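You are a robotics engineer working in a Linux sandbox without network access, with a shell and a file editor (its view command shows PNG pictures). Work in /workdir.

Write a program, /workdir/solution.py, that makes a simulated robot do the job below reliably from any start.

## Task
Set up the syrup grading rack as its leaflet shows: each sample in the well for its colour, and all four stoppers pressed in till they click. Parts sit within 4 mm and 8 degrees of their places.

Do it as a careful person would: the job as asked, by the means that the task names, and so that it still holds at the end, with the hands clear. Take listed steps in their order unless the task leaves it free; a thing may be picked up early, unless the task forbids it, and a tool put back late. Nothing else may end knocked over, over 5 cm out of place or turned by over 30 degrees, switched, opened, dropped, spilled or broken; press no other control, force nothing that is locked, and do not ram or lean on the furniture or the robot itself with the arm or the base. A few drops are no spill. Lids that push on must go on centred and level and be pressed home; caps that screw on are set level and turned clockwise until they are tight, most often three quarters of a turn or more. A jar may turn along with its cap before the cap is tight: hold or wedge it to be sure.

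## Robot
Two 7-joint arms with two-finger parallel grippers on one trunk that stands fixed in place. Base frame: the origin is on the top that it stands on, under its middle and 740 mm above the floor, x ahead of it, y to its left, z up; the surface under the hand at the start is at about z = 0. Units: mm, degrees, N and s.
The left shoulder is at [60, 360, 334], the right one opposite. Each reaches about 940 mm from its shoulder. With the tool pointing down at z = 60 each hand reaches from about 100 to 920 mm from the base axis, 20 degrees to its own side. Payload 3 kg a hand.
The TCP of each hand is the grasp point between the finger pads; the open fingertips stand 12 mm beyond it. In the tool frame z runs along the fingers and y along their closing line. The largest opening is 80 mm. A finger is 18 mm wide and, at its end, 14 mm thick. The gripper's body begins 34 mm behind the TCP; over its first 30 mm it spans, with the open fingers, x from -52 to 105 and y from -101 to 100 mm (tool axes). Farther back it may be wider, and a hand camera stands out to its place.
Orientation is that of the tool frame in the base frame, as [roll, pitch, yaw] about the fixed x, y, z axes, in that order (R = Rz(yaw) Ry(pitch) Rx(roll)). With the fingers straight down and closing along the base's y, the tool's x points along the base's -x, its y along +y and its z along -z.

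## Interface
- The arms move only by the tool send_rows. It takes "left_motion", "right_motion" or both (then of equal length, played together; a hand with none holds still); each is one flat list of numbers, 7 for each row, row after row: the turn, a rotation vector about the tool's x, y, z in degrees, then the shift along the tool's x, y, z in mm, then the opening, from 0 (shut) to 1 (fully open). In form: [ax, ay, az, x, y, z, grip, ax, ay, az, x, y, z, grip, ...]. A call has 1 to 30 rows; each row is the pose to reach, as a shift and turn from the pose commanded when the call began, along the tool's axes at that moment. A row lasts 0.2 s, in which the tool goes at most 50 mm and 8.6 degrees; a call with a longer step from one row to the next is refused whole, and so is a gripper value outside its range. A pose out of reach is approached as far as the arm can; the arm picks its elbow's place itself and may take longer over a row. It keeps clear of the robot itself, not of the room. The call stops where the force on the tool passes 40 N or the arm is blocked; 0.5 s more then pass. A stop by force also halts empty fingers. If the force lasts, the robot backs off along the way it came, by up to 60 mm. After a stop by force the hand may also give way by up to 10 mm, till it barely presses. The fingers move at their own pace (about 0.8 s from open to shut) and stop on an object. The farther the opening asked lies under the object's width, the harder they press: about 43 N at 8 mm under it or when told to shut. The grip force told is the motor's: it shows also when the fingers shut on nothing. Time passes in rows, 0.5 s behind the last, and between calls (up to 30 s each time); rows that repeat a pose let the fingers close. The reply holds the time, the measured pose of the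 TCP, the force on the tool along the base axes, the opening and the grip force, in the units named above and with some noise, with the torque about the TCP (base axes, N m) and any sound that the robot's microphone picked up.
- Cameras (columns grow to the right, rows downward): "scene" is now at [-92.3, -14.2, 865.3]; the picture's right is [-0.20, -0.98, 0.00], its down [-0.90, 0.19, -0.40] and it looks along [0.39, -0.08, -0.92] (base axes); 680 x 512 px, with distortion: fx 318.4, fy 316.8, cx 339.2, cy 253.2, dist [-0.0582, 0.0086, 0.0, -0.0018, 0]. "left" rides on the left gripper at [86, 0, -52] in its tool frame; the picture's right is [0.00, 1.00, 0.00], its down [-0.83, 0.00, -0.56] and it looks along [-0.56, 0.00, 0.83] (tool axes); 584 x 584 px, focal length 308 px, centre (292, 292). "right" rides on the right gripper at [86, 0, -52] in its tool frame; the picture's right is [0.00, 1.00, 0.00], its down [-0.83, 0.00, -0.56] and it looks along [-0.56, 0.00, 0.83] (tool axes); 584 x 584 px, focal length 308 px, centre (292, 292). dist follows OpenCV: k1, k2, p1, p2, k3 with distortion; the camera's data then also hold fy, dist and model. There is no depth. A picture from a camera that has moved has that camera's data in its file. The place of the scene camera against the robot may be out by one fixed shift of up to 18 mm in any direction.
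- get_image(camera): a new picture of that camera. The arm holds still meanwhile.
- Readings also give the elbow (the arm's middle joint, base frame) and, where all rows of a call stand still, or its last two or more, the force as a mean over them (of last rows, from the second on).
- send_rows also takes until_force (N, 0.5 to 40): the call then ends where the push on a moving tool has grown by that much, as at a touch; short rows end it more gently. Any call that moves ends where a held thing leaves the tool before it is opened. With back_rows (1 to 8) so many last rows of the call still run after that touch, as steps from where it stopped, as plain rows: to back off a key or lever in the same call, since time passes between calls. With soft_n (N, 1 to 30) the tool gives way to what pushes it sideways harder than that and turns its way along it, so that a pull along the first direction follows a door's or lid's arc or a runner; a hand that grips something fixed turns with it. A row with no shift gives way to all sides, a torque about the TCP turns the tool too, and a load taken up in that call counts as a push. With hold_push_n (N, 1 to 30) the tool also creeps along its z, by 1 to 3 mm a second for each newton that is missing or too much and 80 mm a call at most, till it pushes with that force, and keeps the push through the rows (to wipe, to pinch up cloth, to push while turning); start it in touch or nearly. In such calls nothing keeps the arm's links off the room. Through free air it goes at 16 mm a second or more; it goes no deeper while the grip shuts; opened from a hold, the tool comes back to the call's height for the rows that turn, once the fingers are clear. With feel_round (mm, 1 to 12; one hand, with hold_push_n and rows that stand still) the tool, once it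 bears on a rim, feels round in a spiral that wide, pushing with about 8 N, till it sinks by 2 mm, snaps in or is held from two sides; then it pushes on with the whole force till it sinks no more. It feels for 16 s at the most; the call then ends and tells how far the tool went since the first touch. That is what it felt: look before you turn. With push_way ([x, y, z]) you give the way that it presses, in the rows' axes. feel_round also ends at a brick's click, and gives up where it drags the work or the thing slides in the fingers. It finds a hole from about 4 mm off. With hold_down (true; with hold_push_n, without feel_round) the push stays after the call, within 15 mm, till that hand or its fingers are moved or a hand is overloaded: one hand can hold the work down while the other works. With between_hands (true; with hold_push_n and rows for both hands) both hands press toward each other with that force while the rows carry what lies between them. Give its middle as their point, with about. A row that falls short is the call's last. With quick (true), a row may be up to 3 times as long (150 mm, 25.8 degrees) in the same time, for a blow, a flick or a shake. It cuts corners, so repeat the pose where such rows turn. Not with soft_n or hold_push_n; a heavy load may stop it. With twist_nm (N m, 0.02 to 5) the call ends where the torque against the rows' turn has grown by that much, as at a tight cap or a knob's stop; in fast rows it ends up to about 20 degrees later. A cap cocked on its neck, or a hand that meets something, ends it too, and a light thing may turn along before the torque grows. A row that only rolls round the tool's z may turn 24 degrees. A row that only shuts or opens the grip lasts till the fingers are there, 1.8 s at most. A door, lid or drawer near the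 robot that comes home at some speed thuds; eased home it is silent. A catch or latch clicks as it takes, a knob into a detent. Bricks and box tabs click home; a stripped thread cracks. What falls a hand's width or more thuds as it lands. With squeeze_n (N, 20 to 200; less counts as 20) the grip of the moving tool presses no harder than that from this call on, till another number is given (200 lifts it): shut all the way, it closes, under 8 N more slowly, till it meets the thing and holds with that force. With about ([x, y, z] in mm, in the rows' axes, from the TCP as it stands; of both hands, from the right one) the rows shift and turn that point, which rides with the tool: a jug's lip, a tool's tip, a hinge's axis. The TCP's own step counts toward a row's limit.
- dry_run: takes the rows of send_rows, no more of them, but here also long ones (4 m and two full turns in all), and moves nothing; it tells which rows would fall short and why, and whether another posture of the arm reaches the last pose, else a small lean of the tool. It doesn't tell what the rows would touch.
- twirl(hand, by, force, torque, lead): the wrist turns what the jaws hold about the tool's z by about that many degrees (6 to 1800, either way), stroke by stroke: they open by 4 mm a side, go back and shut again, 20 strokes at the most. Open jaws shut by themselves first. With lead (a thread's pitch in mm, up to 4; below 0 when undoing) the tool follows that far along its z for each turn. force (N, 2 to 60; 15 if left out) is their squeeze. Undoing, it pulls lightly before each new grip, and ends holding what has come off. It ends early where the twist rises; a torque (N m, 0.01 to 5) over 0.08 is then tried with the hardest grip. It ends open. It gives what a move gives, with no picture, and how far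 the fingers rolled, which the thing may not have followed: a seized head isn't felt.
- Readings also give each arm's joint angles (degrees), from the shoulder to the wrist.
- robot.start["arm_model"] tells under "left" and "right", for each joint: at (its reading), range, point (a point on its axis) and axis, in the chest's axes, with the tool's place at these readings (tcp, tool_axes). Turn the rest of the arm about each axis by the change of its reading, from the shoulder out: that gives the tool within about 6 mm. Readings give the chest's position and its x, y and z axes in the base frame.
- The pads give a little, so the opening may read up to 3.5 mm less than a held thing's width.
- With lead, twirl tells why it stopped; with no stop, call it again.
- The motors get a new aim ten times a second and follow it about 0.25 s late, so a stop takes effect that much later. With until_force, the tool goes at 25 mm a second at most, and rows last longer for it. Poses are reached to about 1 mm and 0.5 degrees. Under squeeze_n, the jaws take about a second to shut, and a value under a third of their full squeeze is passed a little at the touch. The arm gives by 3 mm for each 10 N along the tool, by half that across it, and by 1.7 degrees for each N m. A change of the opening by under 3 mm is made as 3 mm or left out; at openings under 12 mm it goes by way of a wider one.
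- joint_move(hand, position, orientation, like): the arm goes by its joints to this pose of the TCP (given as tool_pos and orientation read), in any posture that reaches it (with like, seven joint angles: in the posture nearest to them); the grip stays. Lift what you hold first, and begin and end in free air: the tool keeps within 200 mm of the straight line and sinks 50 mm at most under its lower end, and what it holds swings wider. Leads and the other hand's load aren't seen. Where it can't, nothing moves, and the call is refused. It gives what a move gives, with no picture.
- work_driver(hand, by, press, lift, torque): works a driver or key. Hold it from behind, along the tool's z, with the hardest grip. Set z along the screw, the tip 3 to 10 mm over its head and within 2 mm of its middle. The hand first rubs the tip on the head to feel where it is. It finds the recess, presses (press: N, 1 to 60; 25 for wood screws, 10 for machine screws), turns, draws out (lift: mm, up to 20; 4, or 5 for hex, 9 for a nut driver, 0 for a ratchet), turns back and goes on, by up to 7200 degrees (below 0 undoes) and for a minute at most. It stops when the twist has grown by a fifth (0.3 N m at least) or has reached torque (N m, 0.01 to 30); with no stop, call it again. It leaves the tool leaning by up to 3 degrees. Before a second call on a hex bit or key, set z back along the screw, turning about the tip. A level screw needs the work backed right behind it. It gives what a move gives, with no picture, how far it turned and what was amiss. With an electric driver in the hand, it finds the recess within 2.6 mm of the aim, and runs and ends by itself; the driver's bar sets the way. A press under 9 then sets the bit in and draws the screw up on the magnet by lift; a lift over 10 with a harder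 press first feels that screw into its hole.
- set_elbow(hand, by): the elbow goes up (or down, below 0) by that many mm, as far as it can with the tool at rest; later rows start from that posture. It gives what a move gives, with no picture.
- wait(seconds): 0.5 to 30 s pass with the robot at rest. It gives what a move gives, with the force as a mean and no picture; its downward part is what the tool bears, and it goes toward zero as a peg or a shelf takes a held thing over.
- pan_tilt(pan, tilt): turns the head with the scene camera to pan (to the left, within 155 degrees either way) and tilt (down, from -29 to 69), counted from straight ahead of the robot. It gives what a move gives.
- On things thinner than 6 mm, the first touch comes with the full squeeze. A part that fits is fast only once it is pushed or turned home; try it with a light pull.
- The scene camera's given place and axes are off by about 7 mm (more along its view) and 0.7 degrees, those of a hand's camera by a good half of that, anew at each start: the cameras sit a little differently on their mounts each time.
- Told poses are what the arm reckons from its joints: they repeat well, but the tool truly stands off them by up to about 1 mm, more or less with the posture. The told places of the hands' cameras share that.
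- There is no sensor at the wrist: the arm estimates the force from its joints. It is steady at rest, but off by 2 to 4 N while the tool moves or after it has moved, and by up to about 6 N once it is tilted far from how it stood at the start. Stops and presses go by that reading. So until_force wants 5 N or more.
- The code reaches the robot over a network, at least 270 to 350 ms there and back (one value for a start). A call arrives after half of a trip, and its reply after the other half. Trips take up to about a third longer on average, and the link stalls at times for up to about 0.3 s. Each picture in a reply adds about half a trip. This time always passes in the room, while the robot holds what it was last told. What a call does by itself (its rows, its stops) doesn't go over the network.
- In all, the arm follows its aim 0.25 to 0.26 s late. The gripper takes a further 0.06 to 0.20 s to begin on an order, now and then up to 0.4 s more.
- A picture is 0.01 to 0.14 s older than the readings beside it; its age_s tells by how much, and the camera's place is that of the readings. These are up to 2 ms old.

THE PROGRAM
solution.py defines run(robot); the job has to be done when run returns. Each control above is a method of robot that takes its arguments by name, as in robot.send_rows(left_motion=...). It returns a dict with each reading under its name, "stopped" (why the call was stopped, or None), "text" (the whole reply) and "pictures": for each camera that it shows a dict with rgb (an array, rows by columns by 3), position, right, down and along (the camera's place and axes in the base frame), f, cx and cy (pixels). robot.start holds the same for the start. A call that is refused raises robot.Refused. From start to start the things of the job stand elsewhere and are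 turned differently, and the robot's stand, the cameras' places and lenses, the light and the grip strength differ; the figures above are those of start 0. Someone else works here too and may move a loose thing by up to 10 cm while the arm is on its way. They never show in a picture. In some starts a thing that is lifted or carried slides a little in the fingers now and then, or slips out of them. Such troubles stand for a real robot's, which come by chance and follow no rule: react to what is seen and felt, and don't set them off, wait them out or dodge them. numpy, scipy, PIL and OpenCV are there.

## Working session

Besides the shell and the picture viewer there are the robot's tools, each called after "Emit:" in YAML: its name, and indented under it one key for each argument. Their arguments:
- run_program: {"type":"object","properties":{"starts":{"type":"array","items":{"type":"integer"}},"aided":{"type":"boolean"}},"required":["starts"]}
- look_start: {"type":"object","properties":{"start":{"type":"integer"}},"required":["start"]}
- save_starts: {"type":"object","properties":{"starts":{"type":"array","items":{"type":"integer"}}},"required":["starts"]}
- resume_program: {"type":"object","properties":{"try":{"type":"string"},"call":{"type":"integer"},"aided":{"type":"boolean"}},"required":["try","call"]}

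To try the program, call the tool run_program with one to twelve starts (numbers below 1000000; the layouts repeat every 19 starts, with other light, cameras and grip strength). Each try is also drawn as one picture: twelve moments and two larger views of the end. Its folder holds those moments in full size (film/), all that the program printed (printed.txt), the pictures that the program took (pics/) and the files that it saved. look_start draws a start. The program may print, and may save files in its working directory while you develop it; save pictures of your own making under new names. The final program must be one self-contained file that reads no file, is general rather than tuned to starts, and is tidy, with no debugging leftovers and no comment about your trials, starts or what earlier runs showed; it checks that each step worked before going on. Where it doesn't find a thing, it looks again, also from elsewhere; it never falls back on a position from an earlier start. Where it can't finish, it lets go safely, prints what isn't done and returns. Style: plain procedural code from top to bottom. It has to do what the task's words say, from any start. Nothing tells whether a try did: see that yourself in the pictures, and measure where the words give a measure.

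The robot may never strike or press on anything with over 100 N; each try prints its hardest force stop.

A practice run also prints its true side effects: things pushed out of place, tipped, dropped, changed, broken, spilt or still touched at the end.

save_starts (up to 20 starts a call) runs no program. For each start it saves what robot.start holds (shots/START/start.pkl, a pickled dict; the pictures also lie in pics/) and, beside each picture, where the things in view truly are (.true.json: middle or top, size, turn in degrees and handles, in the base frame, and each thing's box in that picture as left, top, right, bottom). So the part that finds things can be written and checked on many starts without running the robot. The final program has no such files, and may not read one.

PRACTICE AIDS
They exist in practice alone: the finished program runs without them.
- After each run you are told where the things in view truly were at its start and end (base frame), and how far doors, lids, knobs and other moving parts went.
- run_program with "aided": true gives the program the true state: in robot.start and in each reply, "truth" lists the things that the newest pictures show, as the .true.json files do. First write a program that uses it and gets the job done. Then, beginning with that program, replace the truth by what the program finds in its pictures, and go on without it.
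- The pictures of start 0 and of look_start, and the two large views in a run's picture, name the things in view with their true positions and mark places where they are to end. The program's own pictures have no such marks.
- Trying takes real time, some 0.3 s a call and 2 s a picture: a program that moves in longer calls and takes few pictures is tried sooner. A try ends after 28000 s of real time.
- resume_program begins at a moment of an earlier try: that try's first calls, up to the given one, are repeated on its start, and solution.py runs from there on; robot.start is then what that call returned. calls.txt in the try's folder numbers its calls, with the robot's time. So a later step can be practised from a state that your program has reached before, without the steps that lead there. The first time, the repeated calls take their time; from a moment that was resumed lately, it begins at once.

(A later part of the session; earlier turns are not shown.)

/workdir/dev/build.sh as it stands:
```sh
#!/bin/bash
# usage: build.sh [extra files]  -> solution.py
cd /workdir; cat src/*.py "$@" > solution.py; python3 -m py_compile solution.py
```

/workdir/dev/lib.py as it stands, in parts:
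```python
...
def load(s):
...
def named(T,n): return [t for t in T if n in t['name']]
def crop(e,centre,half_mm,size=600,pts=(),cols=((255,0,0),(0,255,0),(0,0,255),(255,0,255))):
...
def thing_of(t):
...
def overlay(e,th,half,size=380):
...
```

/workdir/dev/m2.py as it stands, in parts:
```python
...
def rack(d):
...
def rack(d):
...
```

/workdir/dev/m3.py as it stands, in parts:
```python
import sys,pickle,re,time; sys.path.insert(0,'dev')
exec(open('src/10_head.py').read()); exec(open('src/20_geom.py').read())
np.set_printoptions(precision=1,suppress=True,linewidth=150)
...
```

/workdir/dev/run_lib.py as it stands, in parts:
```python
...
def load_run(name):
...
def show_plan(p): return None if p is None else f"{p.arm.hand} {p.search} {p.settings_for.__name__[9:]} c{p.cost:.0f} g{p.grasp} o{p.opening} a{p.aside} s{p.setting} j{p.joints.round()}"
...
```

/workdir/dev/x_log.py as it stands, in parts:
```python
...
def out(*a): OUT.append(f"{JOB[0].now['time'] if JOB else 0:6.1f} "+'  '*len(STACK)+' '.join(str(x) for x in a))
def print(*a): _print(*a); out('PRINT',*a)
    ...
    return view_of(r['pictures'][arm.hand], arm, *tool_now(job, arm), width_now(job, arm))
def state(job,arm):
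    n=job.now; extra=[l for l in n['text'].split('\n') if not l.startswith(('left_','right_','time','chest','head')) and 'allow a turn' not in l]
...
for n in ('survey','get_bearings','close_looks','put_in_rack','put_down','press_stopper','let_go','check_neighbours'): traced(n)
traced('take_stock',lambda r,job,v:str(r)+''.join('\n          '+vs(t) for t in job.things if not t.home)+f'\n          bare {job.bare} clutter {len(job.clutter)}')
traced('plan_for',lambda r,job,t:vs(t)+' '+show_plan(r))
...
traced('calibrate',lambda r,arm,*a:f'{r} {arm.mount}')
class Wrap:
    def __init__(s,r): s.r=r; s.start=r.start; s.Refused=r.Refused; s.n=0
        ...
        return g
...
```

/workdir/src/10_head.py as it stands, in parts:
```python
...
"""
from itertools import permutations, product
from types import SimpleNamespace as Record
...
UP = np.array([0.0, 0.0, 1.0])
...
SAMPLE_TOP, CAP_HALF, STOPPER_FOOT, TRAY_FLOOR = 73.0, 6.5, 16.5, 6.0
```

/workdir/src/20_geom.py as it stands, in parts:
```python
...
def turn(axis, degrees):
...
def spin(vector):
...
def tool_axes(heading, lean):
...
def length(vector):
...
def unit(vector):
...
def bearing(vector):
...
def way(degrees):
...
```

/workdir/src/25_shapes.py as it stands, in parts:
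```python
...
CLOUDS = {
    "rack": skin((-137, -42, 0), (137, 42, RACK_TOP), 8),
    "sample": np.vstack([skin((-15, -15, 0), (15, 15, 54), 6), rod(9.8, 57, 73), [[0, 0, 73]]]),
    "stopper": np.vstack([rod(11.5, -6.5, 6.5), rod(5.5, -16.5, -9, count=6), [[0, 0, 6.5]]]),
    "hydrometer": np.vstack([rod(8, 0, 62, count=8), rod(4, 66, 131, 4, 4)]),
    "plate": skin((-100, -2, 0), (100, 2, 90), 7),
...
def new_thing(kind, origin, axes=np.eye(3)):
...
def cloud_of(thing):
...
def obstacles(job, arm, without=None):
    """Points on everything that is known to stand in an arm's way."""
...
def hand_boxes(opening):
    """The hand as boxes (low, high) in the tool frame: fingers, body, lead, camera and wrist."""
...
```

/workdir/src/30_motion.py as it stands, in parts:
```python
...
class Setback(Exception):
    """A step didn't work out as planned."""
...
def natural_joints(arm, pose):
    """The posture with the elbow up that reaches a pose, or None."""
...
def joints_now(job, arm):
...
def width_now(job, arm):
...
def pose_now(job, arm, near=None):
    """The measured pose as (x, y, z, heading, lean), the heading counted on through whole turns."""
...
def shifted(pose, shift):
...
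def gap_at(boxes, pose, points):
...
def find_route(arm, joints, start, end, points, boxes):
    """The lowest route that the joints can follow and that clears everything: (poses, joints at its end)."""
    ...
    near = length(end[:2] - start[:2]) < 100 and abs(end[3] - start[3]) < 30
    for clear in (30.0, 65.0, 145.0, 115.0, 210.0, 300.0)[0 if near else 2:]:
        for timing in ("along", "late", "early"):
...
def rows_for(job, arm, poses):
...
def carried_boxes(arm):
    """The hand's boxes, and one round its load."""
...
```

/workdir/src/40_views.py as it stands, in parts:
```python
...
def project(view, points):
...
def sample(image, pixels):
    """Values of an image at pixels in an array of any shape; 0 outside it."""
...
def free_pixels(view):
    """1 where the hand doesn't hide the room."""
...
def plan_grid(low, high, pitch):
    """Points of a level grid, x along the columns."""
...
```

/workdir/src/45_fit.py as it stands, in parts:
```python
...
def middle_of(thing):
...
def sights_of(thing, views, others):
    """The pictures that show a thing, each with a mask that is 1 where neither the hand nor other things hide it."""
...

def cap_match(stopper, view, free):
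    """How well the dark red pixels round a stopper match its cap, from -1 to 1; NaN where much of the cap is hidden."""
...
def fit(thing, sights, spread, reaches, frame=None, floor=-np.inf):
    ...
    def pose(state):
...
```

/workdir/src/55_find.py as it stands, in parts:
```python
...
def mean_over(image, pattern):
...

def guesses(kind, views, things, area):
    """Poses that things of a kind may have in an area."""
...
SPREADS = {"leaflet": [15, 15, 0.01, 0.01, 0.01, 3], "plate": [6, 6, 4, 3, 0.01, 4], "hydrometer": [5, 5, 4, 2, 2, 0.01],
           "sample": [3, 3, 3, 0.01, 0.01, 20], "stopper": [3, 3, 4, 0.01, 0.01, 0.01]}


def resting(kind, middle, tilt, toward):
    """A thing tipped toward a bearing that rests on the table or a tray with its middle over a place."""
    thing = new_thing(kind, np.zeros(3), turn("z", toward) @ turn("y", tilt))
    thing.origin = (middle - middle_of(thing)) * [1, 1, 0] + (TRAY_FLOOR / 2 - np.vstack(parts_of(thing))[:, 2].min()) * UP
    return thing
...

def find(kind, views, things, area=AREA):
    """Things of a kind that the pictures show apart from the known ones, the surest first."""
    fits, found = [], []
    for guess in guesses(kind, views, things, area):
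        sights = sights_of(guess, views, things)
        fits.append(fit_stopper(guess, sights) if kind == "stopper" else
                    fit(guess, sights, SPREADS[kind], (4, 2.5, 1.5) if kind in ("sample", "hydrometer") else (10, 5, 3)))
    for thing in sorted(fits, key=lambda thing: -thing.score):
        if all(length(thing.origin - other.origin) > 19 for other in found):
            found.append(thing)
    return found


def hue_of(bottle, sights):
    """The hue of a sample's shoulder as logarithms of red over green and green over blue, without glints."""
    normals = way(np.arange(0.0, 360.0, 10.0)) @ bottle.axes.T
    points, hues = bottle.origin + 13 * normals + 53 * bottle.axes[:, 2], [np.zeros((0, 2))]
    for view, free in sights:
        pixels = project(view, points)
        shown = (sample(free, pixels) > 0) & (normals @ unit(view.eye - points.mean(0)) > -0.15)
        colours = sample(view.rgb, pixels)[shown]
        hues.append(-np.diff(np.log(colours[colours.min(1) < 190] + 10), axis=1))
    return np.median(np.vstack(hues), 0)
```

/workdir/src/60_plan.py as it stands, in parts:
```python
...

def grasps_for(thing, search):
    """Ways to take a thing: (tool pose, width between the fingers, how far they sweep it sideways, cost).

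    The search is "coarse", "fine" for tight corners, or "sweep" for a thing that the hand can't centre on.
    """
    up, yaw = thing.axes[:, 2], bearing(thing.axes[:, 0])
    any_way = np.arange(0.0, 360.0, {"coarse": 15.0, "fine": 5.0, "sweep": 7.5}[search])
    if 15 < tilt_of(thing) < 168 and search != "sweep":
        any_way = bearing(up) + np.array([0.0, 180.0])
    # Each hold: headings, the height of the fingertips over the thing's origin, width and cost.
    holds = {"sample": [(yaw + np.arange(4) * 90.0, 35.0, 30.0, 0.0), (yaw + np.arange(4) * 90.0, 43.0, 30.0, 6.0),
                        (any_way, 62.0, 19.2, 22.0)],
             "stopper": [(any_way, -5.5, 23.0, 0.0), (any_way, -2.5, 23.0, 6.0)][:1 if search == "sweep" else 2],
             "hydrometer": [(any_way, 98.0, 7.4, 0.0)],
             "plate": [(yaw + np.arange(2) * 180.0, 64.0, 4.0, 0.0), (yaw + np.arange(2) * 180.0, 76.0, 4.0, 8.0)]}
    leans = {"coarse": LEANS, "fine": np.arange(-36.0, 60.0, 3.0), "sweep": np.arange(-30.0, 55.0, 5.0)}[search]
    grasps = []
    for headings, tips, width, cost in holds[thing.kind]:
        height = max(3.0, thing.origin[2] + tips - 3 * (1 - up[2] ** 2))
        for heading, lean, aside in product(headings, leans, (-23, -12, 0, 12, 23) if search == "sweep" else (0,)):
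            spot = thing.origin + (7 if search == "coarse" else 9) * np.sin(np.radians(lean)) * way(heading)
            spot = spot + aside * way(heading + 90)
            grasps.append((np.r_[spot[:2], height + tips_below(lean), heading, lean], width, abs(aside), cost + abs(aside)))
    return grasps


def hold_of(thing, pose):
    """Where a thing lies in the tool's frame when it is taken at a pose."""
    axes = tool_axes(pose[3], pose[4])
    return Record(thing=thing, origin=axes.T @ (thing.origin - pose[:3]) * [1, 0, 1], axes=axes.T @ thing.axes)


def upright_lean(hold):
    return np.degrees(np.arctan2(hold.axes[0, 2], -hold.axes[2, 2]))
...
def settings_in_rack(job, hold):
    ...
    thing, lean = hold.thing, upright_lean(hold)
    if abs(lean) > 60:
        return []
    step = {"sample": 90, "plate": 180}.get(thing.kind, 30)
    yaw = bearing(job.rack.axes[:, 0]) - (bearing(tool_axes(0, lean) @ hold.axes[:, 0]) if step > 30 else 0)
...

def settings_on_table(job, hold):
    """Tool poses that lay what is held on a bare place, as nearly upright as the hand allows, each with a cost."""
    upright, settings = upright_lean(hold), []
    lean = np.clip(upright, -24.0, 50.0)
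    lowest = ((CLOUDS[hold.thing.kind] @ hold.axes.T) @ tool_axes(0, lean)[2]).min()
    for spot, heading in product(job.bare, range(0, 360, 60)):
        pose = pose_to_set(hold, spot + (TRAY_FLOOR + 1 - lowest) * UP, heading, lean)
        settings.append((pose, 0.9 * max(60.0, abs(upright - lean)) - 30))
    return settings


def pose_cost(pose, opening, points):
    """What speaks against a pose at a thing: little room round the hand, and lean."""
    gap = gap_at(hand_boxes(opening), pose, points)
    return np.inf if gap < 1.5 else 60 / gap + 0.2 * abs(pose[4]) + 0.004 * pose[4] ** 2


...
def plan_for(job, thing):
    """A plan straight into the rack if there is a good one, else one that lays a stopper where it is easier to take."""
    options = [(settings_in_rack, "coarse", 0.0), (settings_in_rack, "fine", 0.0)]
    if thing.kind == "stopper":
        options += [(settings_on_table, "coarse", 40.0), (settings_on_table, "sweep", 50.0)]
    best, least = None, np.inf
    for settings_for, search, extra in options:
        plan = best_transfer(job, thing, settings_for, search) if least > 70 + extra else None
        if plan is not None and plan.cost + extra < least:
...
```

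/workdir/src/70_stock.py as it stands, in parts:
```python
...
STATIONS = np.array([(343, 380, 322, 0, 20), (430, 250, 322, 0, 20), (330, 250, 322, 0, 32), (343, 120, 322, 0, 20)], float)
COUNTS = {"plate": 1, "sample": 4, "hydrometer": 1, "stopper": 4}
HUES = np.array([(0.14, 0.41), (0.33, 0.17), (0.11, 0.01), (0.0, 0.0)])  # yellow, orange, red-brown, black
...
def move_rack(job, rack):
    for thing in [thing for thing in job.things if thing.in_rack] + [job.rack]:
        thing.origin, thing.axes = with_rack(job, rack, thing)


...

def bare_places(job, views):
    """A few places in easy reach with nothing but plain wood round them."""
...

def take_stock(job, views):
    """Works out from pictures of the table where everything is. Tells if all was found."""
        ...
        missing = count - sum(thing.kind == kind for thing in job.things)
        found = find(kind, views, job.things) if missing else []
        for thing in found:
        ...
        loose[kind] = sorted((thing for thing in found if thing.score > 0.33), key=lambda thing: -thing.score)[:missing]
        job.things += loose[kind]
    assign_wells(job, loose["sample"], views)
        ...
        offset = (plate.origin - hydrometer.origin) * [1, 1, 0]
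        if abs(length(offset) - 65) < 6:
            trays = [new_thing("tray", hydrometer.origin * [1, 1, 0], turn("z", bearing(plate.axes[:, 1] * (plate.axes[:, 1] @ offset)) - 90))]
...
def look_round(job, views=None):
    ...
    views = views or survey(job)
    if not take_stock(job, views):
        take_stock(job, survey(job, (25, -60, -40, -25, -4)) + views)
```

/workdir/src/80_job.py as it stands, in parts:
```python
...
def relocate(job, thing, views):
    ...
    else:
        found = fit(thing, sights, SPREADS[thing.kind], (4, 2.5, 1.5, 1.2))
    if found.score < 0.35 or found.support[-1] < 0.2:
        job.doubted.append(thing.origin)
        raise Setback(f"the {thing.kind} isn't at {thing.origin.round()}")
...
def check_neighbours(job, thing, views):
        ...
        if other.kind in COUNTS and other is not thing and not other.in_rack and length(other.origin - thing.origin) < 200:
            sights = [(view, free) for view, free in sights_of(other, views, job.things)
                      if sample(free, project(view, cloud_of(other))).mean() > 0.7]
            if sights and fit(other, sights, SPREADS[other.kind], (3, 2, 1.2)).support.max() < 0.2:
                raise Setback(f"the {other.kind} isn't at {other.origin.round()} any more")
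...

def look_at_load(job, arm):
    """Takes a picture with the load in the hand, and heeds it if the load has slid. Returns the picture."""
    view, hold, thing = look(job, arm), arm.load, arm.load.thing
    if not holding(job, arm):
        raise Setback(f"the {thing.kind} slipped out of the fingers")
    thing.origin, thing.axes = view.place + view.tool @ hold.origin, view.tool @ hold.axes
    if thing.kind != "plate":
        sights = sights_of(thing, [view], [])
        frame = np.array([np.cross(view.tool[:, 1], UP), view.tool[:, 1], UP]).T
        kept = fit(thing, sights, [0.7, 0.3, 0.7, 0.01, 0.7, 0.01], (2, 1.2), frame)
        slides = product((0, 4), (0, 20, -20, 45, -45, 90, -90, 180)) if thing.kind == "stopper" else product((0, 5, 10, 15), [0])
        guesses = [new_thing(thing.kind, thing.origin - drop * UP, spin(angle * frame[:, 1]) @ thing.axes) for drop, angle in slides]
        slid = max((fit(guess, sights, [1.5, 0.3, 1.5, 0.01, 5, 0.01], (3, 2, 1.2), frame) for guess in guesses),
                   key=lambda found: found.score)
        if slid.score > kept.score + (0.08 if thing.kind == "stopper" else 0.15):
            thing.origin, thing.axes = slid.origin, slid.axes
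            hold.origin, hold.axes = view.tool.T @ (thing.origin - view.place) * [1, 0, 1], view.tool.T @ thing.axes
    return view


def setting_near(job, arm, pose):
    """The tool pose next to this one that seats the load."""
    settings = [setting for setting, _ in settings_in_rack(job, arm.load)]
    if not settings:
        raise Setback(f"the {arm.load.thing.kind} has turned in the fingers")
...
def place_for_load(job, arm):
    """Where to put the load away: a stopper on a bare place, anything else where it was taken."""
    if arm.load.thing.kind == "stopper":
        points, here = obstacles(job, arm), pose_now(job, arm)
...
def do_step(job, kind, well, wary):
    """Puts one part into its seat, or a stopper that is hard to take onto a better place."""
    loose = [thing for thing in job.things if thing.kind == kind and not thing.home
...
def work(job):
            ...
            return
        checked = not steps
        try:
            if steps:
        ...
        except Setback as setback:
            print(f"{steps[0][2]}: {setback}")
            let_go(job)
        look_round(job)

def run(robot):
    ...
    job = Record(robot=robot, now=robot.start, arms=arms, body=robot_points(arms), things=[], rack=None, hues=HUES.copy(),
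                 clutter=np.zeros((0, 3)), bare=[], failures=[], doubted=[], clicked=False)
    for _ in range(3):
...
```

```bash
cd /workdir; export OMP_NUM_THREADS=1; ls -la runs/022_start45/log.pkl; du -sh runs; df -h . | tail -1; free -g | head -2; cat > /tmp/c.py <<'E'
import pickle
st,L=pickle.load(open('/workdir/runs/022_start45/log.pkl','rb'))
import re
idx=[int(l.split()[-1]) for l in open('/workdir/runs/022_start45/out.txt') if re.search(r'look \d+$',l) and 1103<float(l.split()[0])<1230]
print(len(L),idx)
L=L[:33]+[L[i] for i in idx[:16]]
pickle.dump((st,L),open('/workdir/runs/022_start45/log.pkl','wb'))
E
python3 /tmp/c.py; rm -rf runs/022_start45/pics; cat > /tmp/c.py <<'E'
import sys; sys.path.insert(0,'/workdir/dev')
from run_lib import *
job,L=load_run('022_start45')
for e in L[33:41]:
    for t in named(e['truth'],'syrup sample'):
        if t['tilt']>10: print(t)
    if e is L[34]: break
ims=[crop(e,(370,60,20),130,330) for e in L[33:49] if sample(free_pixels(e['view']),project(e['view'],np.array([[370,60,20.]])))[0]>0][:8]
cv2.imwrite('/tmp/o.png',np.vstack([np.hstack(ims[:4]),np.hstack(ims[4:8])])[...,::-1])
E
python3 /tmp/c.py | head -4 | cut -c1-500
```

```text
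-rw-r--r-- 1 agent agent 1006000160 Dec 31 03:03 runs/022_start45/log.pkl
5.0G	runs
/dev/vda        252G  6.4G   75G   8% /
               total        used        free      shared  buff/cache   available
Mem:               3           0           3           0           0           3
977 [190, 191, 192, 193, 194, 195, 196, 197, 198, 199, 200, 201, 202, 203, 204, 205, 206, 207, 208, 209, 210, 211, 212, 213]
{'name': 'golden syrup sample', 'centre': [319.0, -1.0, 26.0], 'size': [30.0, 30.0, 73.0], 'yaw': 91.0, 'tilt': 83, 'foot_top_z': [6.0, 46.0]}
{'name': 'very dark syrup sample', 'centre': [444.0, 153.0, 26.0], 'size': [30.0, 30.0, 73.0], 'yaw': -179.0, 'tilt': 83, 'foot_top_z': [6.0, 47.0]}
{'name': 'golden syrup sample', 'centre': [319.0, -1.0, 26.0], 'size': [30.0, 30.0, 73.0], 'yaw': 91.0, 'tilt': 83, 'foot_top_z': [6.0, 46.0]}
{'name': 'very dark syrup sample', 'centre': [444.0, 153.0, 26.0], 'size': [30.0, 30.0, 73.0], 'yaw': -179.0, 'tilt': 83, 'foot_top_z': [6.0, 47.0]}
```

View /tmp/o.png

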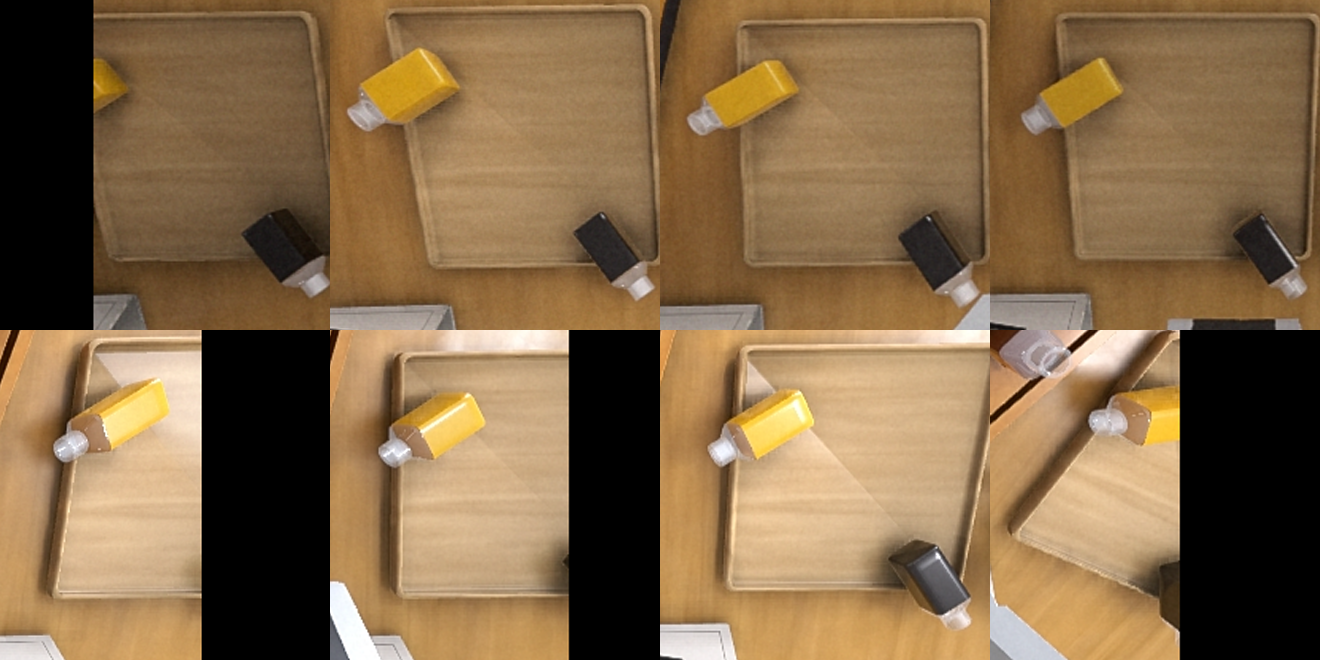

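```bash
cd /workdir; export OMP_NUM_THREADS=1; cp -r src /tmp/src_022; python3 - <<'E'
def sub(f,old,new,n=1):
    s=open('src/'+f).read(); assert s.count(old)>=1,(f,old); open('src/'+f,'w').write(s.replace(old,new) if n==0 else s.replace(old,new,n))
# rack axes
sub('70_stock.py','''    for thing in [thing for thing in job.things if thing.in_rack] + [job.rack]:
        thing.origin, thing.axes = with_rack(job, rack, thing)
''','''    for thing in job.things:
        if thing.in_rack:
            thing.origin, thing.axes = with_rack(job, rack, thing)
    job.rack.origin, job.rack.axes = rack.origin * [1, 1, 0], turn("z", bearing(rack.axes[:, 0]))
''')
# fallen things
sub('55_find.py','''def guesses(kind''','''def neck_spots(views, things):
    """Places low over the table or the rack with a small pale thing."""
    grid, radius, heights = plan_grid(*AREA, 2.0), length(plan_grid((-20, -20), (20, 20), 2.0)), [15.0, 24.0, 34.0, 55.0]
    scores = np.array([mean_over(plane, radius < 7) - mean_over(plane, abs(radius - 18) < 2)
                       for plane in pale_planes(views, things, grid, heights)])
    grid[..., 2] = np.array(heights)[scores.argmax(0)]
    return [spot for _, spot in peaks_of(scores.max(0), grid, 6, 19)]


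def guesses(kind''')
sub('55_find.py','''def resting(kind, middle, tilt, toward):
    """A thing tipped toward a bearing that rests on the table or a tray with its middle over a place."""
    thing = new_thing(kind, np.zeros(3), turn("z", toward) @ turn("y", tilt))
''','''def tipped(toward, tilt):
    return turn("z", toward) @ turn("y", tilt)


def resting(kind, middle, tilt, toward):
    """A thing tipped toward a bearing that rests on the table or a tray with its middle over a place."""
    thing = new_thing(kind, np.zeros(3), tipped(toward, tilt))
''')
sub('55_find.py','''def find(kind, views, things, area=AREA):
    """Things of a kind that the pictures show apart from the known ones, the surest first."""
    fits, found = [], []
    for guess in guesses(kind, views, things, area):
        sights = sights_of(guess, views, things)
        fits.append(fit_stopper(guess, sights) if kind == "stopper" else
                    fit(guess, sights, SPREADS[kind], (4, 2.5, 1.5) if kind in ("sample", "hydrometer") else (10, 5, 3)))
    for thing in sorted(fits, key=lambda thing: -thing.score):
        if all(length(thing.origin - other.origin) > 19 for other in found):
            found.append(thing)
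    return found
''','''def fit_fallen(near, sights):
    """A sample or the hydrometer that lies about as given, rolled and shifted along its length as suits the pictures."""
    rolls = (0, 30, 60) if near.kind == "sample" else (0,)
    guesses = [new_thing(near.kind, near.origin + shift * near.axes[:, 2], near.axes @ turn("z", roll))
               for shift, roll in product((0, -7, 7), rolls)]
    return max((fit(guess, sights, FALLEN_SPREAD, (5, 3, 2, 1.2)) for guess in guesses), key=lambda found: found.score)


def distinct(fits):
    """The fits that are the best at their place, the surest first."""
    found = []
    for thing in sorted(fits, key=lambda thing: -thing.score):
        if all(length(middle_of(thing) - middle_of(other)) > 19 for other in found):
            found.append(thing)
    return found


def find(kind, views, things, area=AREA):
    """Things of a kind that the pictures show apart from the known ones, the surest first."""
    fits = []
    for guess in guesses(kind, views, things, area):
        sights = sights_of(guess, views, things)
        fits.append(fit_stopper(guess, sights) if kind == "stopper" else
                    fit(guess, sights, SPREADS[kind], (4, 2.5, 1.5) if kind in ("sample", "hydrometer") else (10, 5, 3)))
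    return distinct(fits)


def find_fallen(kind, views, things):
    """Samples or a hydrometer that have fallen over, the surest first."""
    pale, fits = [thing for thing in things if thing.kind != "rack"], []
    if kind == "sample":
        spots = [(spot, 66.0, np.arange(0.0, 360.0, 20.0)) for spot in neck_spots(views, pale)]
    else:
        spots = [(spot + height * UP, 60.0, bearing(axes[:, 0]) + np.array([0.0, 180.0])) for height in (10.0, 30.0)
                 for spot, axes in strip_spots(views, pale, AREA, height, np.arange(0.0, 180.0, 4.0), 58, -4, 4, [-15, 15])]
    for spot, along, bearings in spots:
        guesses = [new_thing(kind, spot - along * way(toward), tipped(toward, 90)) for toward in bearings]
        sights = sights_of(new_thing("stopper", spot), views, things)
        rough = max((fit(guess, sights, FALLEN_SPREAD, (7, 4, 2.5)) for guess in guesses), key=lambda found: found.score)
        fits.append(fit_fallen(rough, sights_of(rough, views, things)))
    return distinct(fits)
''')
sub('55_find.py','''"stopper": [3, 3, 4, 0.01, 0.01, 0.01]}
''','''"stopper": [3, 3, 4, 0.01, 0.01, 0.01]}
FALLEN_SPREAD = [5, 5, 5, 8, 8, 12]
''')
E
cat > /tmp/c.py <<'E'
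import sys; sys.path.insert(0,'/workdir/dev')
from run_lib import *
job,L=load_run('022_start45')
for lo in (17,33,41):
    views=[e['view'] for e in L[lo:lo+8]]
    job.rack=thing_of([t for e in L[:8] for t in named(e['truth'],'grading rack')][0]); job.things=[job.rack]
    take_stock(job,views); t=time.time()
    F=find_fallen('sample',views,job.things); print(round(time.time()-t,1))
    for f in F: print('  ',f.origin+36.5*f.axes[:,2],round(tilt_of(f)),round(bearing(f.axes[:,2])),round(f.score,2),hue_of(f,sights_of(f,views,job.things))*100)
    t=time.time(); F=find_fallen('hydrometer',views,job.things); print(round(time.time()-t,1),[round(f.score,2) for f in F])
E
python3 /tmp/c.py
```

```text
4.3
   [318.3  -0.5  26.7] 84 -59 0.63 [23.4 27.4]
   [526.3 -35.1  20.9] 133 92 0.39 [4.7 5.4]
   [ 196.2 -130.4   21.9] 95 89 0.13 [35.5 38.9]
   [ 279.6 -100.6   33.3] 92 -144 0.09 [nan nan]
   [ 338.5 -149.1   24.3] 92 161 0.0 [nan nan]
1.5 [np.float64(0.28), np.float64(0.23), np.float64(0.18), np.float64(0.16), np.float64(0.16), np.float64(0.15)]
4.2
   [443.5 153.5  27.3] 81 37 0.72 [11.8  7.6]
   [318.4  -0.5  26.7] 84 -59 0.66 [23.9 26.5]
   [520.5 -37.8  14.8] 122 92 0.56 [5.1 4. ]
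   [ 281.5 -124.1   56.8] 97 0 0.31 [23.  13.7]
   [ 358.7 -192.7   33.1] 82 74 0.21 [33.3 49.7]
   [ 229.6 -121.6   21.7] 87 164 0.0 [nan nan]
1.4 [np.float64(0.27), np.float64(0.24), np.float64(0.23), np.float64(0.19), np.float64(0.16), np.float64(0.16), np.float64(0.16)]
4.8
   [443.3 153.6  27.5] 83 36 0.7 [12.3  8.3]
   [318.3  -0.4  26.9] 85 -59 0.63 [24.5 29.9]
   [518.1 -35.7  19.9] 134 92 0.57 [4.4 5.3]
   [ 340.2 -152.2   18.3] 70 -9 0.29 [34.7 41.2]
   [209.8 -85.6  18.4] 94 -96 0.1 [32.2 29.5]
1.7 [np.float64(0.24), np.float64(0.18), np.float64(0.18), np.float64(0.14), np.float64(0.07)]
numpy/_core/fromnumeric.py:3860: RuntimeWarning: Mean of empty slice.
  return _methods._mean(a, axis=axis, dtype=dtype,
numpy/_core/_methods.py:136: RuntimeWarning: invalid value encountered in divide
  ret = um.true_divide(
```

```bash
cd /workdir; export OMP_NUM_THREADS=1; cat > /tmp/c.py <<'E'
import sys; sys.path.insert(0,'/workdir/dev')
from run_lib import *
job,L=load_run('022_start45')
lo=33; views=[e['view'] for e in L[lo:lo+8]]
job.rack=thing_of([t for e in L[:8] for t in named(e['truth'],'grading rack')][0]); job.things=[job.rack]
take_stock(job,views); print([(t.kind,t.origin) for t in job.things if t.kind=='leaflet'])
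F=find_fallen('sample',views,job.things); f=F[2]; print(f.support*100, cloud_of(f)[:,2].min())
S=sights_of(f,views,job.things)
ims=[overlay(e,f,70,300) for e in L[lo:lo+8] if any(v is e['view'] for v,_ in S)][:4]
cv2.imwrite('/tmp/o.png',np.hstack(ims)[...,::-1])
E
python3 /tmp/c.py
```

```text
[('leaflet', array([ 497.9, -213.6,    0. ]))]
[24.4 65.6 78.1 25.3  0.   0.   0.   0. ] -12.789495620039474
numpy/_core/fromnumeric.py:3860: RuntimeWarning: Mean of empty slice.
  return _methods._mean(a, axis=axis, dtype=dtype,
numpy/_core/_methods.py:136: RuntimeWarning: invalid value encountered in divide
  ret = um.true_divide(
```

View /tmp/o.png

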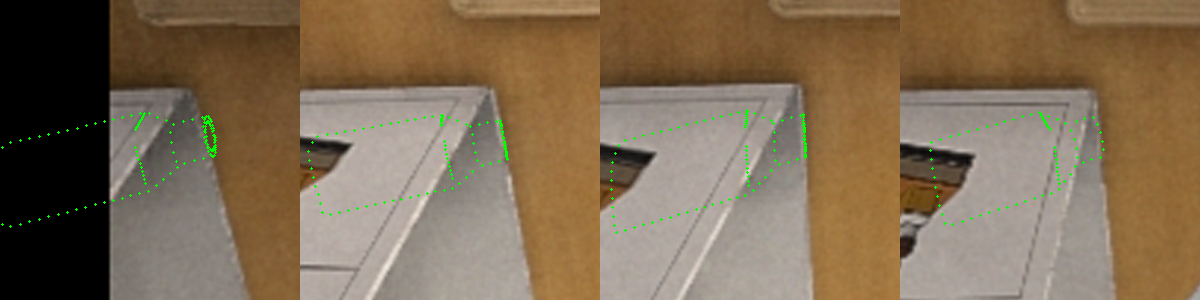

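```bash
cd /workdir; export OMP_NUM_THREADS=1; cat > dev/ed.py <<'E'
def sub(f,old,new,n=1):
    s=open('/workdir/src/'+f).read(); assert s.count(old)>=1,(f,old); open('/workdir/src/'+f,'w').write(s.replace(old,new) if n==0 else s.replace(old,new,n))
def between(f,a,b,new):
    s=open('/workdir/src/'+f).read(); i=s.index(a); j=s.index(b,i) if b else len(s); open('/workdir/src/'+f,'w').write(s[:i]+new+s[j:])
E
python3 - <<'E'
import sys; sys.path.insert(0,'dev')
from ed import *
sub('45_fit.py','''def cap_match(''','''def plain_sights(thing, views, others, share):
    """The sights that show at least this share of a thing."""
    return [(view, free) for view, free in sights_of(thing, views, others)
            if sample(free, project(view, cloud_of(thing))).mean() > share]


def cap_match(''')
sub('55_find.py','''        fits.append(fit_fallen(rough, sights_of(rough, views, things)))
    return distinct(fits)
''','''        sights = plain_sights(rough, views, things, 0.55)
        fits += [fit_fallen(rough, sights)] if len(sights) > 1 else []
    return distinct([found for found in fits if cloud_of(found)[:, 2].min() > -6])
''')
between('55_find.py','def hue_of(',None,'''def hue_of(bottle, sights):
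    """The hue of a sample as logarithms of red over green and green over blue, without glints.

    It is taken at the shoulder, which tints the glass. A fallen one shows only its side, where the colour is fuller.
    """
    height, strength = (53.0, 1.0) if bottle.axes[2, 2] > 0.8 else (28.0, 0.35)
    normals = way(np.arange(0.0, 360.0, 10.0)) @ bottle.axes.T
    points, hues = bottle.origin + 13 * normals + height * bottle.axes[:, 2], [np.zeros((0, 2))]
    for view, free in sights:
        pixels = project(view, points)
        shown = (sample(free, pixels) > 0) & (normals @ unit(view.eye - points.mean(0)) > -0.15)
        colours = sample(view.rgb, pixels)[shown]
        hues.append(-np.diff(np.log(colours[colours.min(1) < 190] + 10), axis=1))
    hues = np.vstack(hues)
    return strength * np.median(hues, 0) if len(hues) else np.zeros(2)
''')
between('60_plan.py','def grasps_for(','def hold_of(','''def grasps_for(thing, search):
    """Ways to take a thing: (tool pose, width between the fingers, how far they sweep it sideways, cost).

    The search is "coarse", "fine" for tight corners, or "sweep" for a thing that the hand can't centre on.
    """
    up, yaw, fallen = thing.axes[:, 2], bearing(thing.axes[:, 0]), 15 < tilt_of(thing) < 168
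    any_way = np.arange(0.0, 360.0, {"coarse": 15.0, "fine": 5.0, "sweep": 7.5}[search])
    if fallen and search != "sweep":
        any_way = bearing(up) + np.array([0.0, 180.0])
    # Each hold: headings, a point on the thing's axis, how far the fingertips reach under it, width and cost.
    holds = {"sample": [(yaw + np.arange(4) * 90.0, 45.0, 10.0, 30.0, 0.0),
                        (yaw + np.arange(4) * 90.0, 45.0, 2.0, 30.0, 6.0), (any_way, 68.0, 6.0, 19.2, 22.0)],
             "stopper": [(any_way, 0.0, 5.5, 23.0, 0.0), (any_way, 0.0, 2.5, 23.0, 6.0)][:1 if search == "sweep" else 2],
             "hydrometer": [(any_way, 108.0, 10.0, 7.4, 0.0)],
             "plate": [(yaw + np.arange(2) * 180.0, 80.0, 16.0, 4.0, 0.0),
                       (yaw + np.arange(2) * 180.0, 80.0, 4.0, 4.0, 8.0)]}[thing.kind]
    if fallen and thing.kind == "sample":
        holds = [(any_way, along, under, 30.0, 7.0 - under) for along in (32.0, 38.0) for under in (7.0, 2.0)]
    if fallen and thing.kind == "hydrometer":
        holds = [(any_way, along, 4.0, 7.4, (108 - along) / 3) for along in (108.0, 96.0, 84.0)]
    leans = {"coarse": LEANS, "fine": np.arange(-36.0, 60.0, 3.0), "sweep": np.arange(-30.0, 55.0, 5.0)}[search]
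    grasps = []
    for headings, along, under, width, cost in holds:
        point = thing.origin + along * up
        tips = max(3.0, point[2] - under - 3 * (1 - up[2] ** 2))
        for heading, lean, aside in product(headings, leans, (-23, -12, 0, 12, 23) if search == "sweep" else (0,)):
            spot = point + (7 if search == "coarse" else 9) * np.sin(np.radians(lean)) * way(heading)
            spot = spot + aside * way(heading + 90)
            grasps.append((np.r_[spot[:2], tips + tips_below(lean), heading, lean], width, abs(aside), cost + abs(aside)))
    return grasps


''')
sub('60_plan.py','''    if abs(lean) > 60:
        return []
''','''    if abs(lean) > 63:
        return []
''')
between('60_plan.py','def settings_on_table(','def pose_cost(','''def settings_on_table(job, hold):
    """Tool poses that put what is held on a bare place, as nearly upright as the hand allows, each with a cost.

    What can't be stood up like this, and has no rest halfway as a stopper has, is laid flat.
    """
    upright, kind = upright_lean(hold), hold.thing.kind
    lean = np.clip(upright, -24.0, 50.0) if kind == "stopper" else np.clip(upright, -40.0, 63.0)
    cost = 0.9 * max(60.0, abs(upright - lean)) - 30
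    if kind == "hydrometer" or kind == "sample" and abs(upright - lean) > 6:
        lean, cost = upright - np.copysign(90.0, upright), 100.0
    lowest = ((CLOUDS[kind] @ hold.axes.T + hold.origin) @ tool_axes(0, lean)[2]).min()
    return [(np.r_[spot[:2], max(TRAY_FLOOR + 1 - lowest, tips_below(lean) + 3), heading, lean], cost)
            for spot, heading in product(job.bare, range(0, 360, 60))]


''')
sub('60_plan.py','''"""A plan straight into the rack if there is a good one, else one that lays a stopper where it is easier to take."""''','''"""A plan straight into the rack if there is a good one, else one that puts the thing where it is easier to take."""''')
sub('60_plan.py','''        options += [(settings_on_table, "coarse", 40.0), (settings_on_table, "sweep", 50.0)]
''','''        options += [(settings_on_table, "coarse", 40.0), (settings_on_table, "sweep", 50.0)]
    elif thing.kind != "plate" and tilt_of(thing) > 15:
        options += [(settings_on_table, "fine", 10.0)]
''')
sub('30_motion.py','(30.0, 65.0, 145.0, 115.0, 210.0, 300.0)','(30.0, 65.0, 90.0, 120.0, 150.0, 210.0, 300.0)')
between('70_stock.py','        found = find(kind, views, job.things) if missing else []','        job.things += loose[kind]','''        loose[kind] = surest(job, find(kind, views, job.things))[:missing] if missing else []
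        sure = [thing for thing in loose[kind] if thing.score > 0.47]
        if len(sure) < missing and kind in ("sample", "hydrometer"):
            loose[kind] = distinct(loose[kind] + surest(job, find_fallen(kind, views, job.things + sure)))[:missing]
''')
sub('70_stock.py','''def take_stock(''','''def surest(job, found):
    """The finds that are good enough to go by, the best first. Places where a close look showed nothing count less."""
    for thing in found:
        thing.score -= 0.1 * sum(length(thing.origin - place) < 8 for place in job.doubted)
    return sorted((thing for thing in found if thing.score > 0.33), key=lambda thing: -thing.score)


def take_stock(''')
sub('70_stock.py','if abs(length(offset) - 65) < 6:','if abs(length(offset) - 65) < 6 and tilt_of(hydrometer) < 15:')
between('70_stock.py','    if not take_stock(job, views):',None,'''    if not take_stock(job, views):
        take_stock(job, survey(job, next(job.elsewhere)) + views)
''')
sub('70_stock.py','COUNTS = {','SHIFTS = [(25, -60, -40, -25, -4), (-10, 60, -20, 30, 6), (50, -20, -50, 0, -14)]  # of the stations, for more looks\nCOUNTS = {')
sub('10_head.py','import permutations','import cycle, permutations')
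sub('80_job.py','''    else:
        found = fit(thing, sights, SPREADS[thing.kind], (4, 2.5, 1.5, 1.2))
''','''    elif tilt_of(thing) > 15:
        found = fit_fallen(thing, sights)
        found.axes = tipped(bearing(found.axes[:, 2]), tilt_of(found))  # the fingers will roll it square
    else:
        found = fit(thing, sights, SPREADS[thing.kind], (4, 2.5, 1.5, 1.2))
''')
sub('80_job.py','''            sights = [(view, free) for view, free in sights_of(other, views, job.things)
                      if sample(free, project(view, cloud_of(other))).mean() > 0.7]
''','''            sights = plain_sights(other, views, job.things, 0.7)
''')
between('80_job.py','def look_at_load(','def setting_near(','''def look_at_load(job, arm):
    """Takes a picture with the load in the hand, and heeds it if the load has slid. Returns the picture."""
    view, hold, thing = look(job, arm), arm.load, arm.load.thing
    if not holding(job, arm):
        raise Setback(f"the {thing.kind} slipped out of the fingers")
    thing.origin, thing.axes = view.place + view.tool @ hold.origin, view.tool @ hold.axes
    if thing.kind != "plate":
        sights, pad = sights_of(thing, [view], []), view.place + 3 * view.tool[:, 2]
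        frame = np.array([np.cross(view.tool[:, 1], UP), view.tool[:, 1], UP]).T
        kept = fit(thing, sights, [0.7, 0.3, 0.7, 0.01, 0.7, 0.01], (2, 1.2), frame)
        by_neck = thing.kind == "sample" and width_now(job, arm) < hold.width - 3
        slides = product((0, 4), (0, 20, -20, 45, -45, 90, -90, 180)) if thing.kind == "stopper" else \\
            product(np.arange(0, 21, 4) + 16 * by_neck, (0, 7, -7, 15, -15))
        guesses = [new_thing(thing.kind, pad + swivel @ (thing.origin - pad) - drop * UP, swivel @ thing.axes)
                   for drop, swivel in ((drop, spin(angle * frame[:, 1])) for drop, angle in slides)]
        slid = max((fit(guess, sights, [1.5, 0.3, 1.5, 0.01, 5, 0.01], (3, 2, 1.2), frame) for guess in guesses),
                   key=lambda found: found.score)
        if by_neck or slid.score > kept.score + (0.08 if thing.kind == "stopper" else 0.15):
            thing.origin, thing.axes, hold.width = slid.origin, slid.axes, width_now(job, arm)
            hold.origin, hold.axes = view.tool.T @ (thing.origin - view.place) * [1, 0, 1], view.tool.T @ thing.axes
    return view


''')
sub('80_job.py','''    """Where to put the load away: a stopper on a bare place, anything else where it was taken."""
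    if arm.load.thing.kind == "stopper":''','''    """Where to put the load away: a stopper or a sample on a bare place, anything else where it was taken."""
    if arm.load.thing.kind in ("stopper", "sample"):''')
sub('80_job.py','''or a stopper that is hard to take onto a better place''','''or one that is hard to take onto a better place''')
sub('80_job.py','''        checked = not steps
''','''        checked, before = not steps, job.now
''')
sub('80_job.py','''            print(f"{steps[0][2]}: {setback}")
''','''            print(f"{steps[0][2]}: {setback}")
            tries[steps[0]] += 3 * (job.now is before)  # with nothing to try, only a few more looks are of use
''')
sub('80_job.py','doubted=[], clicked=False)','doubted=[], clicked=False, elsewhere=cycle(SHIFTS))')
E
cat > /tmp/c.py <<'E'
import sys; sys.path.insert(0,'/workdir/dev')
from run_lib import *
job,L=load_run('022_start45')
for lo in (17,33):
    views=[e['view'] for e in L[lo:lo+8]]
    job.rack=thing_of([t for e in L[:8] for t in named(e['truth'],'grading rack')][0]); job.things=[job.rack]
    if lo==33:
        for w in (1,2):
            t=new_thing('sample',seat_of(job,'sample',w),job.rack.axes); t.well=w; t.in_rack=t.pressed=True; job.things.append(t)
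    t=time.time(); print(take_stock(job,views),round(time.time()-t))
    for f in job.things:
        if f.kind=='sample' and not f.home:
            print('  ',f.well,f.origin+36.5*f.axes[:,2],round(tilt_of(f)),round(bearing(f.axes[:,2])),round(f.score,2),hue_of(f,sights_of(f,views,job.things))*100)
            if tilt_of(f)>15:
                f.axes=tipped(bearing(f.axes[:,2]),tilt_of(f)); t=time.time(); print('     ',show_plan(plan_for(job,f)),round(time.time()-t))
job,L=load_run('022_start38')
for i in (17,18,19):
    e=L[i]; v=e['view']; arm=v.arm; job.now=e['now']
    th=new_thing('sample',[389.6,159.6,5.9],turn('z',141)); arm.load=hold_of(th,np.array([389.6,159.6,52.9,141,0])); arm.load.width=30
    look=lambda j,a:v
    import run_lib,lib; lib.look=look
    look_at_load(job,arm); print(th.origin+36.5*th.axes[:,2],tilt_of(th),[(t['centre'],t['tilt']) for t in named(e['truth'],'golden')])
E
python3 /tmp/c.py
```

```text
True 13
   0 [318.3  -0.6  26.8] 84 -59 0.63 [ 9.6 32.8]
      right coarse in_rack c68 g[321.   -5.1  37.2 -59.2  33. ] o48.0 a0 s[206.9 -99.   58.8 255.1 -51.4] j[ 16.  25.  33. 143.  72.  20.  35.] 0
   1 [184.9 111.5  36.9] 0 -152 0.59 [37.  14.9]
   2 [396.  152.   43.4] 0 141 0.58 [13.3  0.3]
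   3 [371.4  94.9  43.4] 0 91 0.58 [ 4.2 -0.7]
True 13
   3 [443.5 153.5  27.2] 81 37 0.72 [3.2 0.8]
      right fine on_table c118 g[438.8 150.   29.9 217.    9. ] o48.0 a0 s[195.   66.   25.6 180.    0.1] j[  56.   40.   -2.  112.   -3.   19. -160.] 3
   0 [318.4  -0.6  26.7] 84 -59 0.66 [ 9.6 33.6]
      right fine on_table c113 g[319.4  -2.3  29.4 120.8  -3. ] o48.0 a0 s[186.  207.   24.5 120.   -8.7] j[ 50.  22.   4. 147.   7.  10. -74.] 4
[336.1  27.2  75.2] 1.0435850740604842 [([334.0, 28.0, 75.0], 0)]
[335.3  26.3  71.2] 1.4686677445804024 [([334.0, 27.0, 71.0], 1)]
[336.1  27.   73.4] 0.4548875009027922 [([335.0, 27.0, 73.0], 1)]
```

```bash
cd /workdir; export OMP_NUM_THREADS=1; python3 - <<'E'
import sys; sys.path.insert(0,'dev')
from ed import *
sub('60_plan.py','    if abs(lean) > 63:','    if not -44 < lean < 63:')
between('60_plan.py','def settings_on_table(','def pose_cost(','''def settings_on_table(job, hold):
    """Tool poses that put what is held on a bare place, as nearly upright as the hand allows, each with a cost.

    What can't be stood up like this, and has no rest halfway as a stopper has, is laid with its top toward free room.
    """
    upright, kind, settings = upright_lean(hold), hold.thing.kind, []
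    lean = np.clip(upright, -24.0, 50.0) if kind == "stopper" else np.clip(upright, -40.0, 63.0)
    flat = kind == "hydrometer" or kind == "sample" and abs(upright - lean) > 6
    lean, cost = (upright - np.copysign(90.0, upright), 100.0) if flat else (lean, 0.9 * max(60, abs(upright - lean)) - 30)
    cloud = (CLOUDS[kind] @ hold.axes.T + hold.origin) @ tool_axes(0, lean).T
    height, ahead = max(TRAY_FLOOR + 1 - cloud[:, 2].min(), tips_below(lean) + 3), cloud[:, 0].mean()
    for spot, open_to in job.bare:
        for heading in open_to + 180 * (upright > 0) if flat else range(0, 360, 60):
            settings.append((np.r_[spot + height * UP - ahead * way(heading), heading, lean], cost))
    return settings


''')
between('70_stock.py','def bare_places(','def surest(','''def open_bearings(job, spot, points):
    """The bearings from a place toward which a hand can lean far over."""
    poses = [np.r_[spot + 20 * (UP + way(toward)), toward, 48.0] for toward in range(0, 360, 30)]
    return np.array([pose[3] for pose in poses if gap_at(hand_boxes(48.0), pose, points) > 10
                     and min(posture_cost(arm, natural_joints(arm, pose)) for arm in job.arms) < 5])


def bare_places(job, views):
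    """A few places in easy reach with nothing but plain wood round them, each with its open bearings."""
    grid, disc = plan_grid((180, -480), (440, 480), 3.0), length(plan_grid((-39, -39), (39, 39), 3.0)) < 39
    flats = [laid_out(view, np.log(view.rgb[..., 1] + 10), [], grid) for view in views]
    edges = [mean_over(np.minimum(np.hypot(*np.gradient(flat)), 0.1) ** 2, disc) for flat in flats]
    rough = (np.nansum(edges, 0) + 0.001) / (np.isfinite(edges).sum(0) + 0.1)
    points = np.vstack([cloud_of(thing) for thing in job.things] + [job.body, job.clutter])
    spots = [spot for _, spot in peaks_of(-rough, grid, 10, 50)]
    spots.sort(key=lambda spot: -min(120.0, length(points[:, :2] - spot[:2]).min()))
    return [(spot, open_bearings(job, spot, points)) for spot in spots[:4]]


''')
E
sed -i 's/^job,L=load_run(.022_start38.)/print(job.bare); sys.exit()/' /tmp/c.py; python3 /tmp/c.py
cat > dev/x_drop.py <<'E'

DROP={('sample',0):1,('sample',1):1,('sample',2):1,('sample',3):1,('hydrometer',0):1}
_put=put_in_rack
def put_in_rack(job,arm,setting):
    th=arm.load.thing; key=(th.kind,th.well)
    if DROP.get(key):
        DROP[key]-=1; rng=np.random.default_rng(int(abs(setting[0])*100))
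        poses,_=find_route(arm,joints_now(job,arm),pose_now(job,arm),shifted(setting,48*UP),obstacles(job,arm),carried_boxes(arm))
        n=max(3,int(len(poses)*rng.uniform(0.25,0.8))); poses=poses[:min(n,26)]
        m=rows_for(job,arm,poses); v=m[arm.hand+'_motion']
        for k in (1,2): v[-1-7*(k-1)]=0.7
        job.now=job.robot.send_rows(**m); arm.opening=56; arm.heading=pose_now(job,arm,poses[-1][3])[3]
        job.now=job.robot.wait(seconds=1); out('DROPPED',key,pose_now(job,arm)); arm.load=None
        raise Setback('dropped on purpose')
    return _put(job,arm,setting)
E
sed -i "s/bare {job.bare}/bare {[s for s,_ in job.bare]}/; s/^def state(job,arm):/def state(job,arm):/" dev/x_log.py
python3 - <<'E'
s=open('/workdir/dev/x_log.py').read()
s=s.replace("            s.n+=1\n","            s.n+=1\n            if s.n>LIMIT[0]: raise RuntimeError('call limit')\n").replace("class Wrap:","LIMIT=[1100]\nclass Wrap:")
open('/workdir/dev/x_log.py','w').write(s)
E
dev/build.sh dev/x_log.py dev/x_drop.py
```

```text
True 13
   0 [318.3  -0.6  26.8] 84 -59 0.63 [ 9.6 32.8]
      right fine in_rack c67 g[322.2  -7.   37.2 -59.2  42. ] o48.0 a0 s[206.8 -99.1  61.  255.1 -42.4] j[ 14.  26.  30. 142.  78.  29.  26.] 1
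   1 [184.9 111.5  36.9] 0 -152 0.59 [37.  14.9]
   2 [396.  152.   43.4] 0 141 0.58 [13.3  0.3]
   3 [371.4  94.9  43.4] 0 91 0.58 [ 4.2 -0.7]
True 13
   3 [443.5 153.5  27.2] 81 37 0.72 [3.2 0.8]
      right fine on_table c118 g[438.8 150.   29.9  37.   -9. ] o48.0 a0 s[194.   64.2  25.6  60.   -0.1] j[ 56.  40.  -2. 112.  -3.  19.  20.] 1
   0 [318.4  -0.6  26.7] 84 -59 0.66 [ 9.6 33.6]
      right fine on_table c111 g[319.2  -1.9  28.9 120.8   0. ] o48.0 a0 s[188.5 202.7  24.  120.   -5.7] j[ 54.  22.  -0. 146.  -0.  12. -67.] 2
[(array([195.,  66.,   0.]), array([60.])), (array([186., 207.,   0.]), array([300.])), (array([ 228., -243.,    0.]), array([], dtype=float64)), (array([336., 123.,   0.]), array([], dtype=float64))]
```

```bash
cd /workdir; export OMP_NUM_THREADS=1; python3 - <<'E'
import sys; sys.path.insert(0,'dev')
from ed import *
sub('70_stock.py','for toward in range(0, 360, 30)]','for toward in range(0, 360, 20)]')
sub('70_stock.py','points) > 10\n','points) > 7\n')
sub('70_stock.py','for arm in job.arms) < 5])','for arm in job.arms) < 8])')
E
python3 /tmp/c.py | tail -1;  dev/build.sh dev/x_log.py dev/x_drop.py
```

```text
[(array([195.,  66.,   0.]), array([60., 80.])), (array([186., 207.,   0.]), array([260., 280., 300., 320.])), (array([ 228., -243.,    0.]), array([320.])), (array([336., 123.,   0.]), array([], dtype=float64))]
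```

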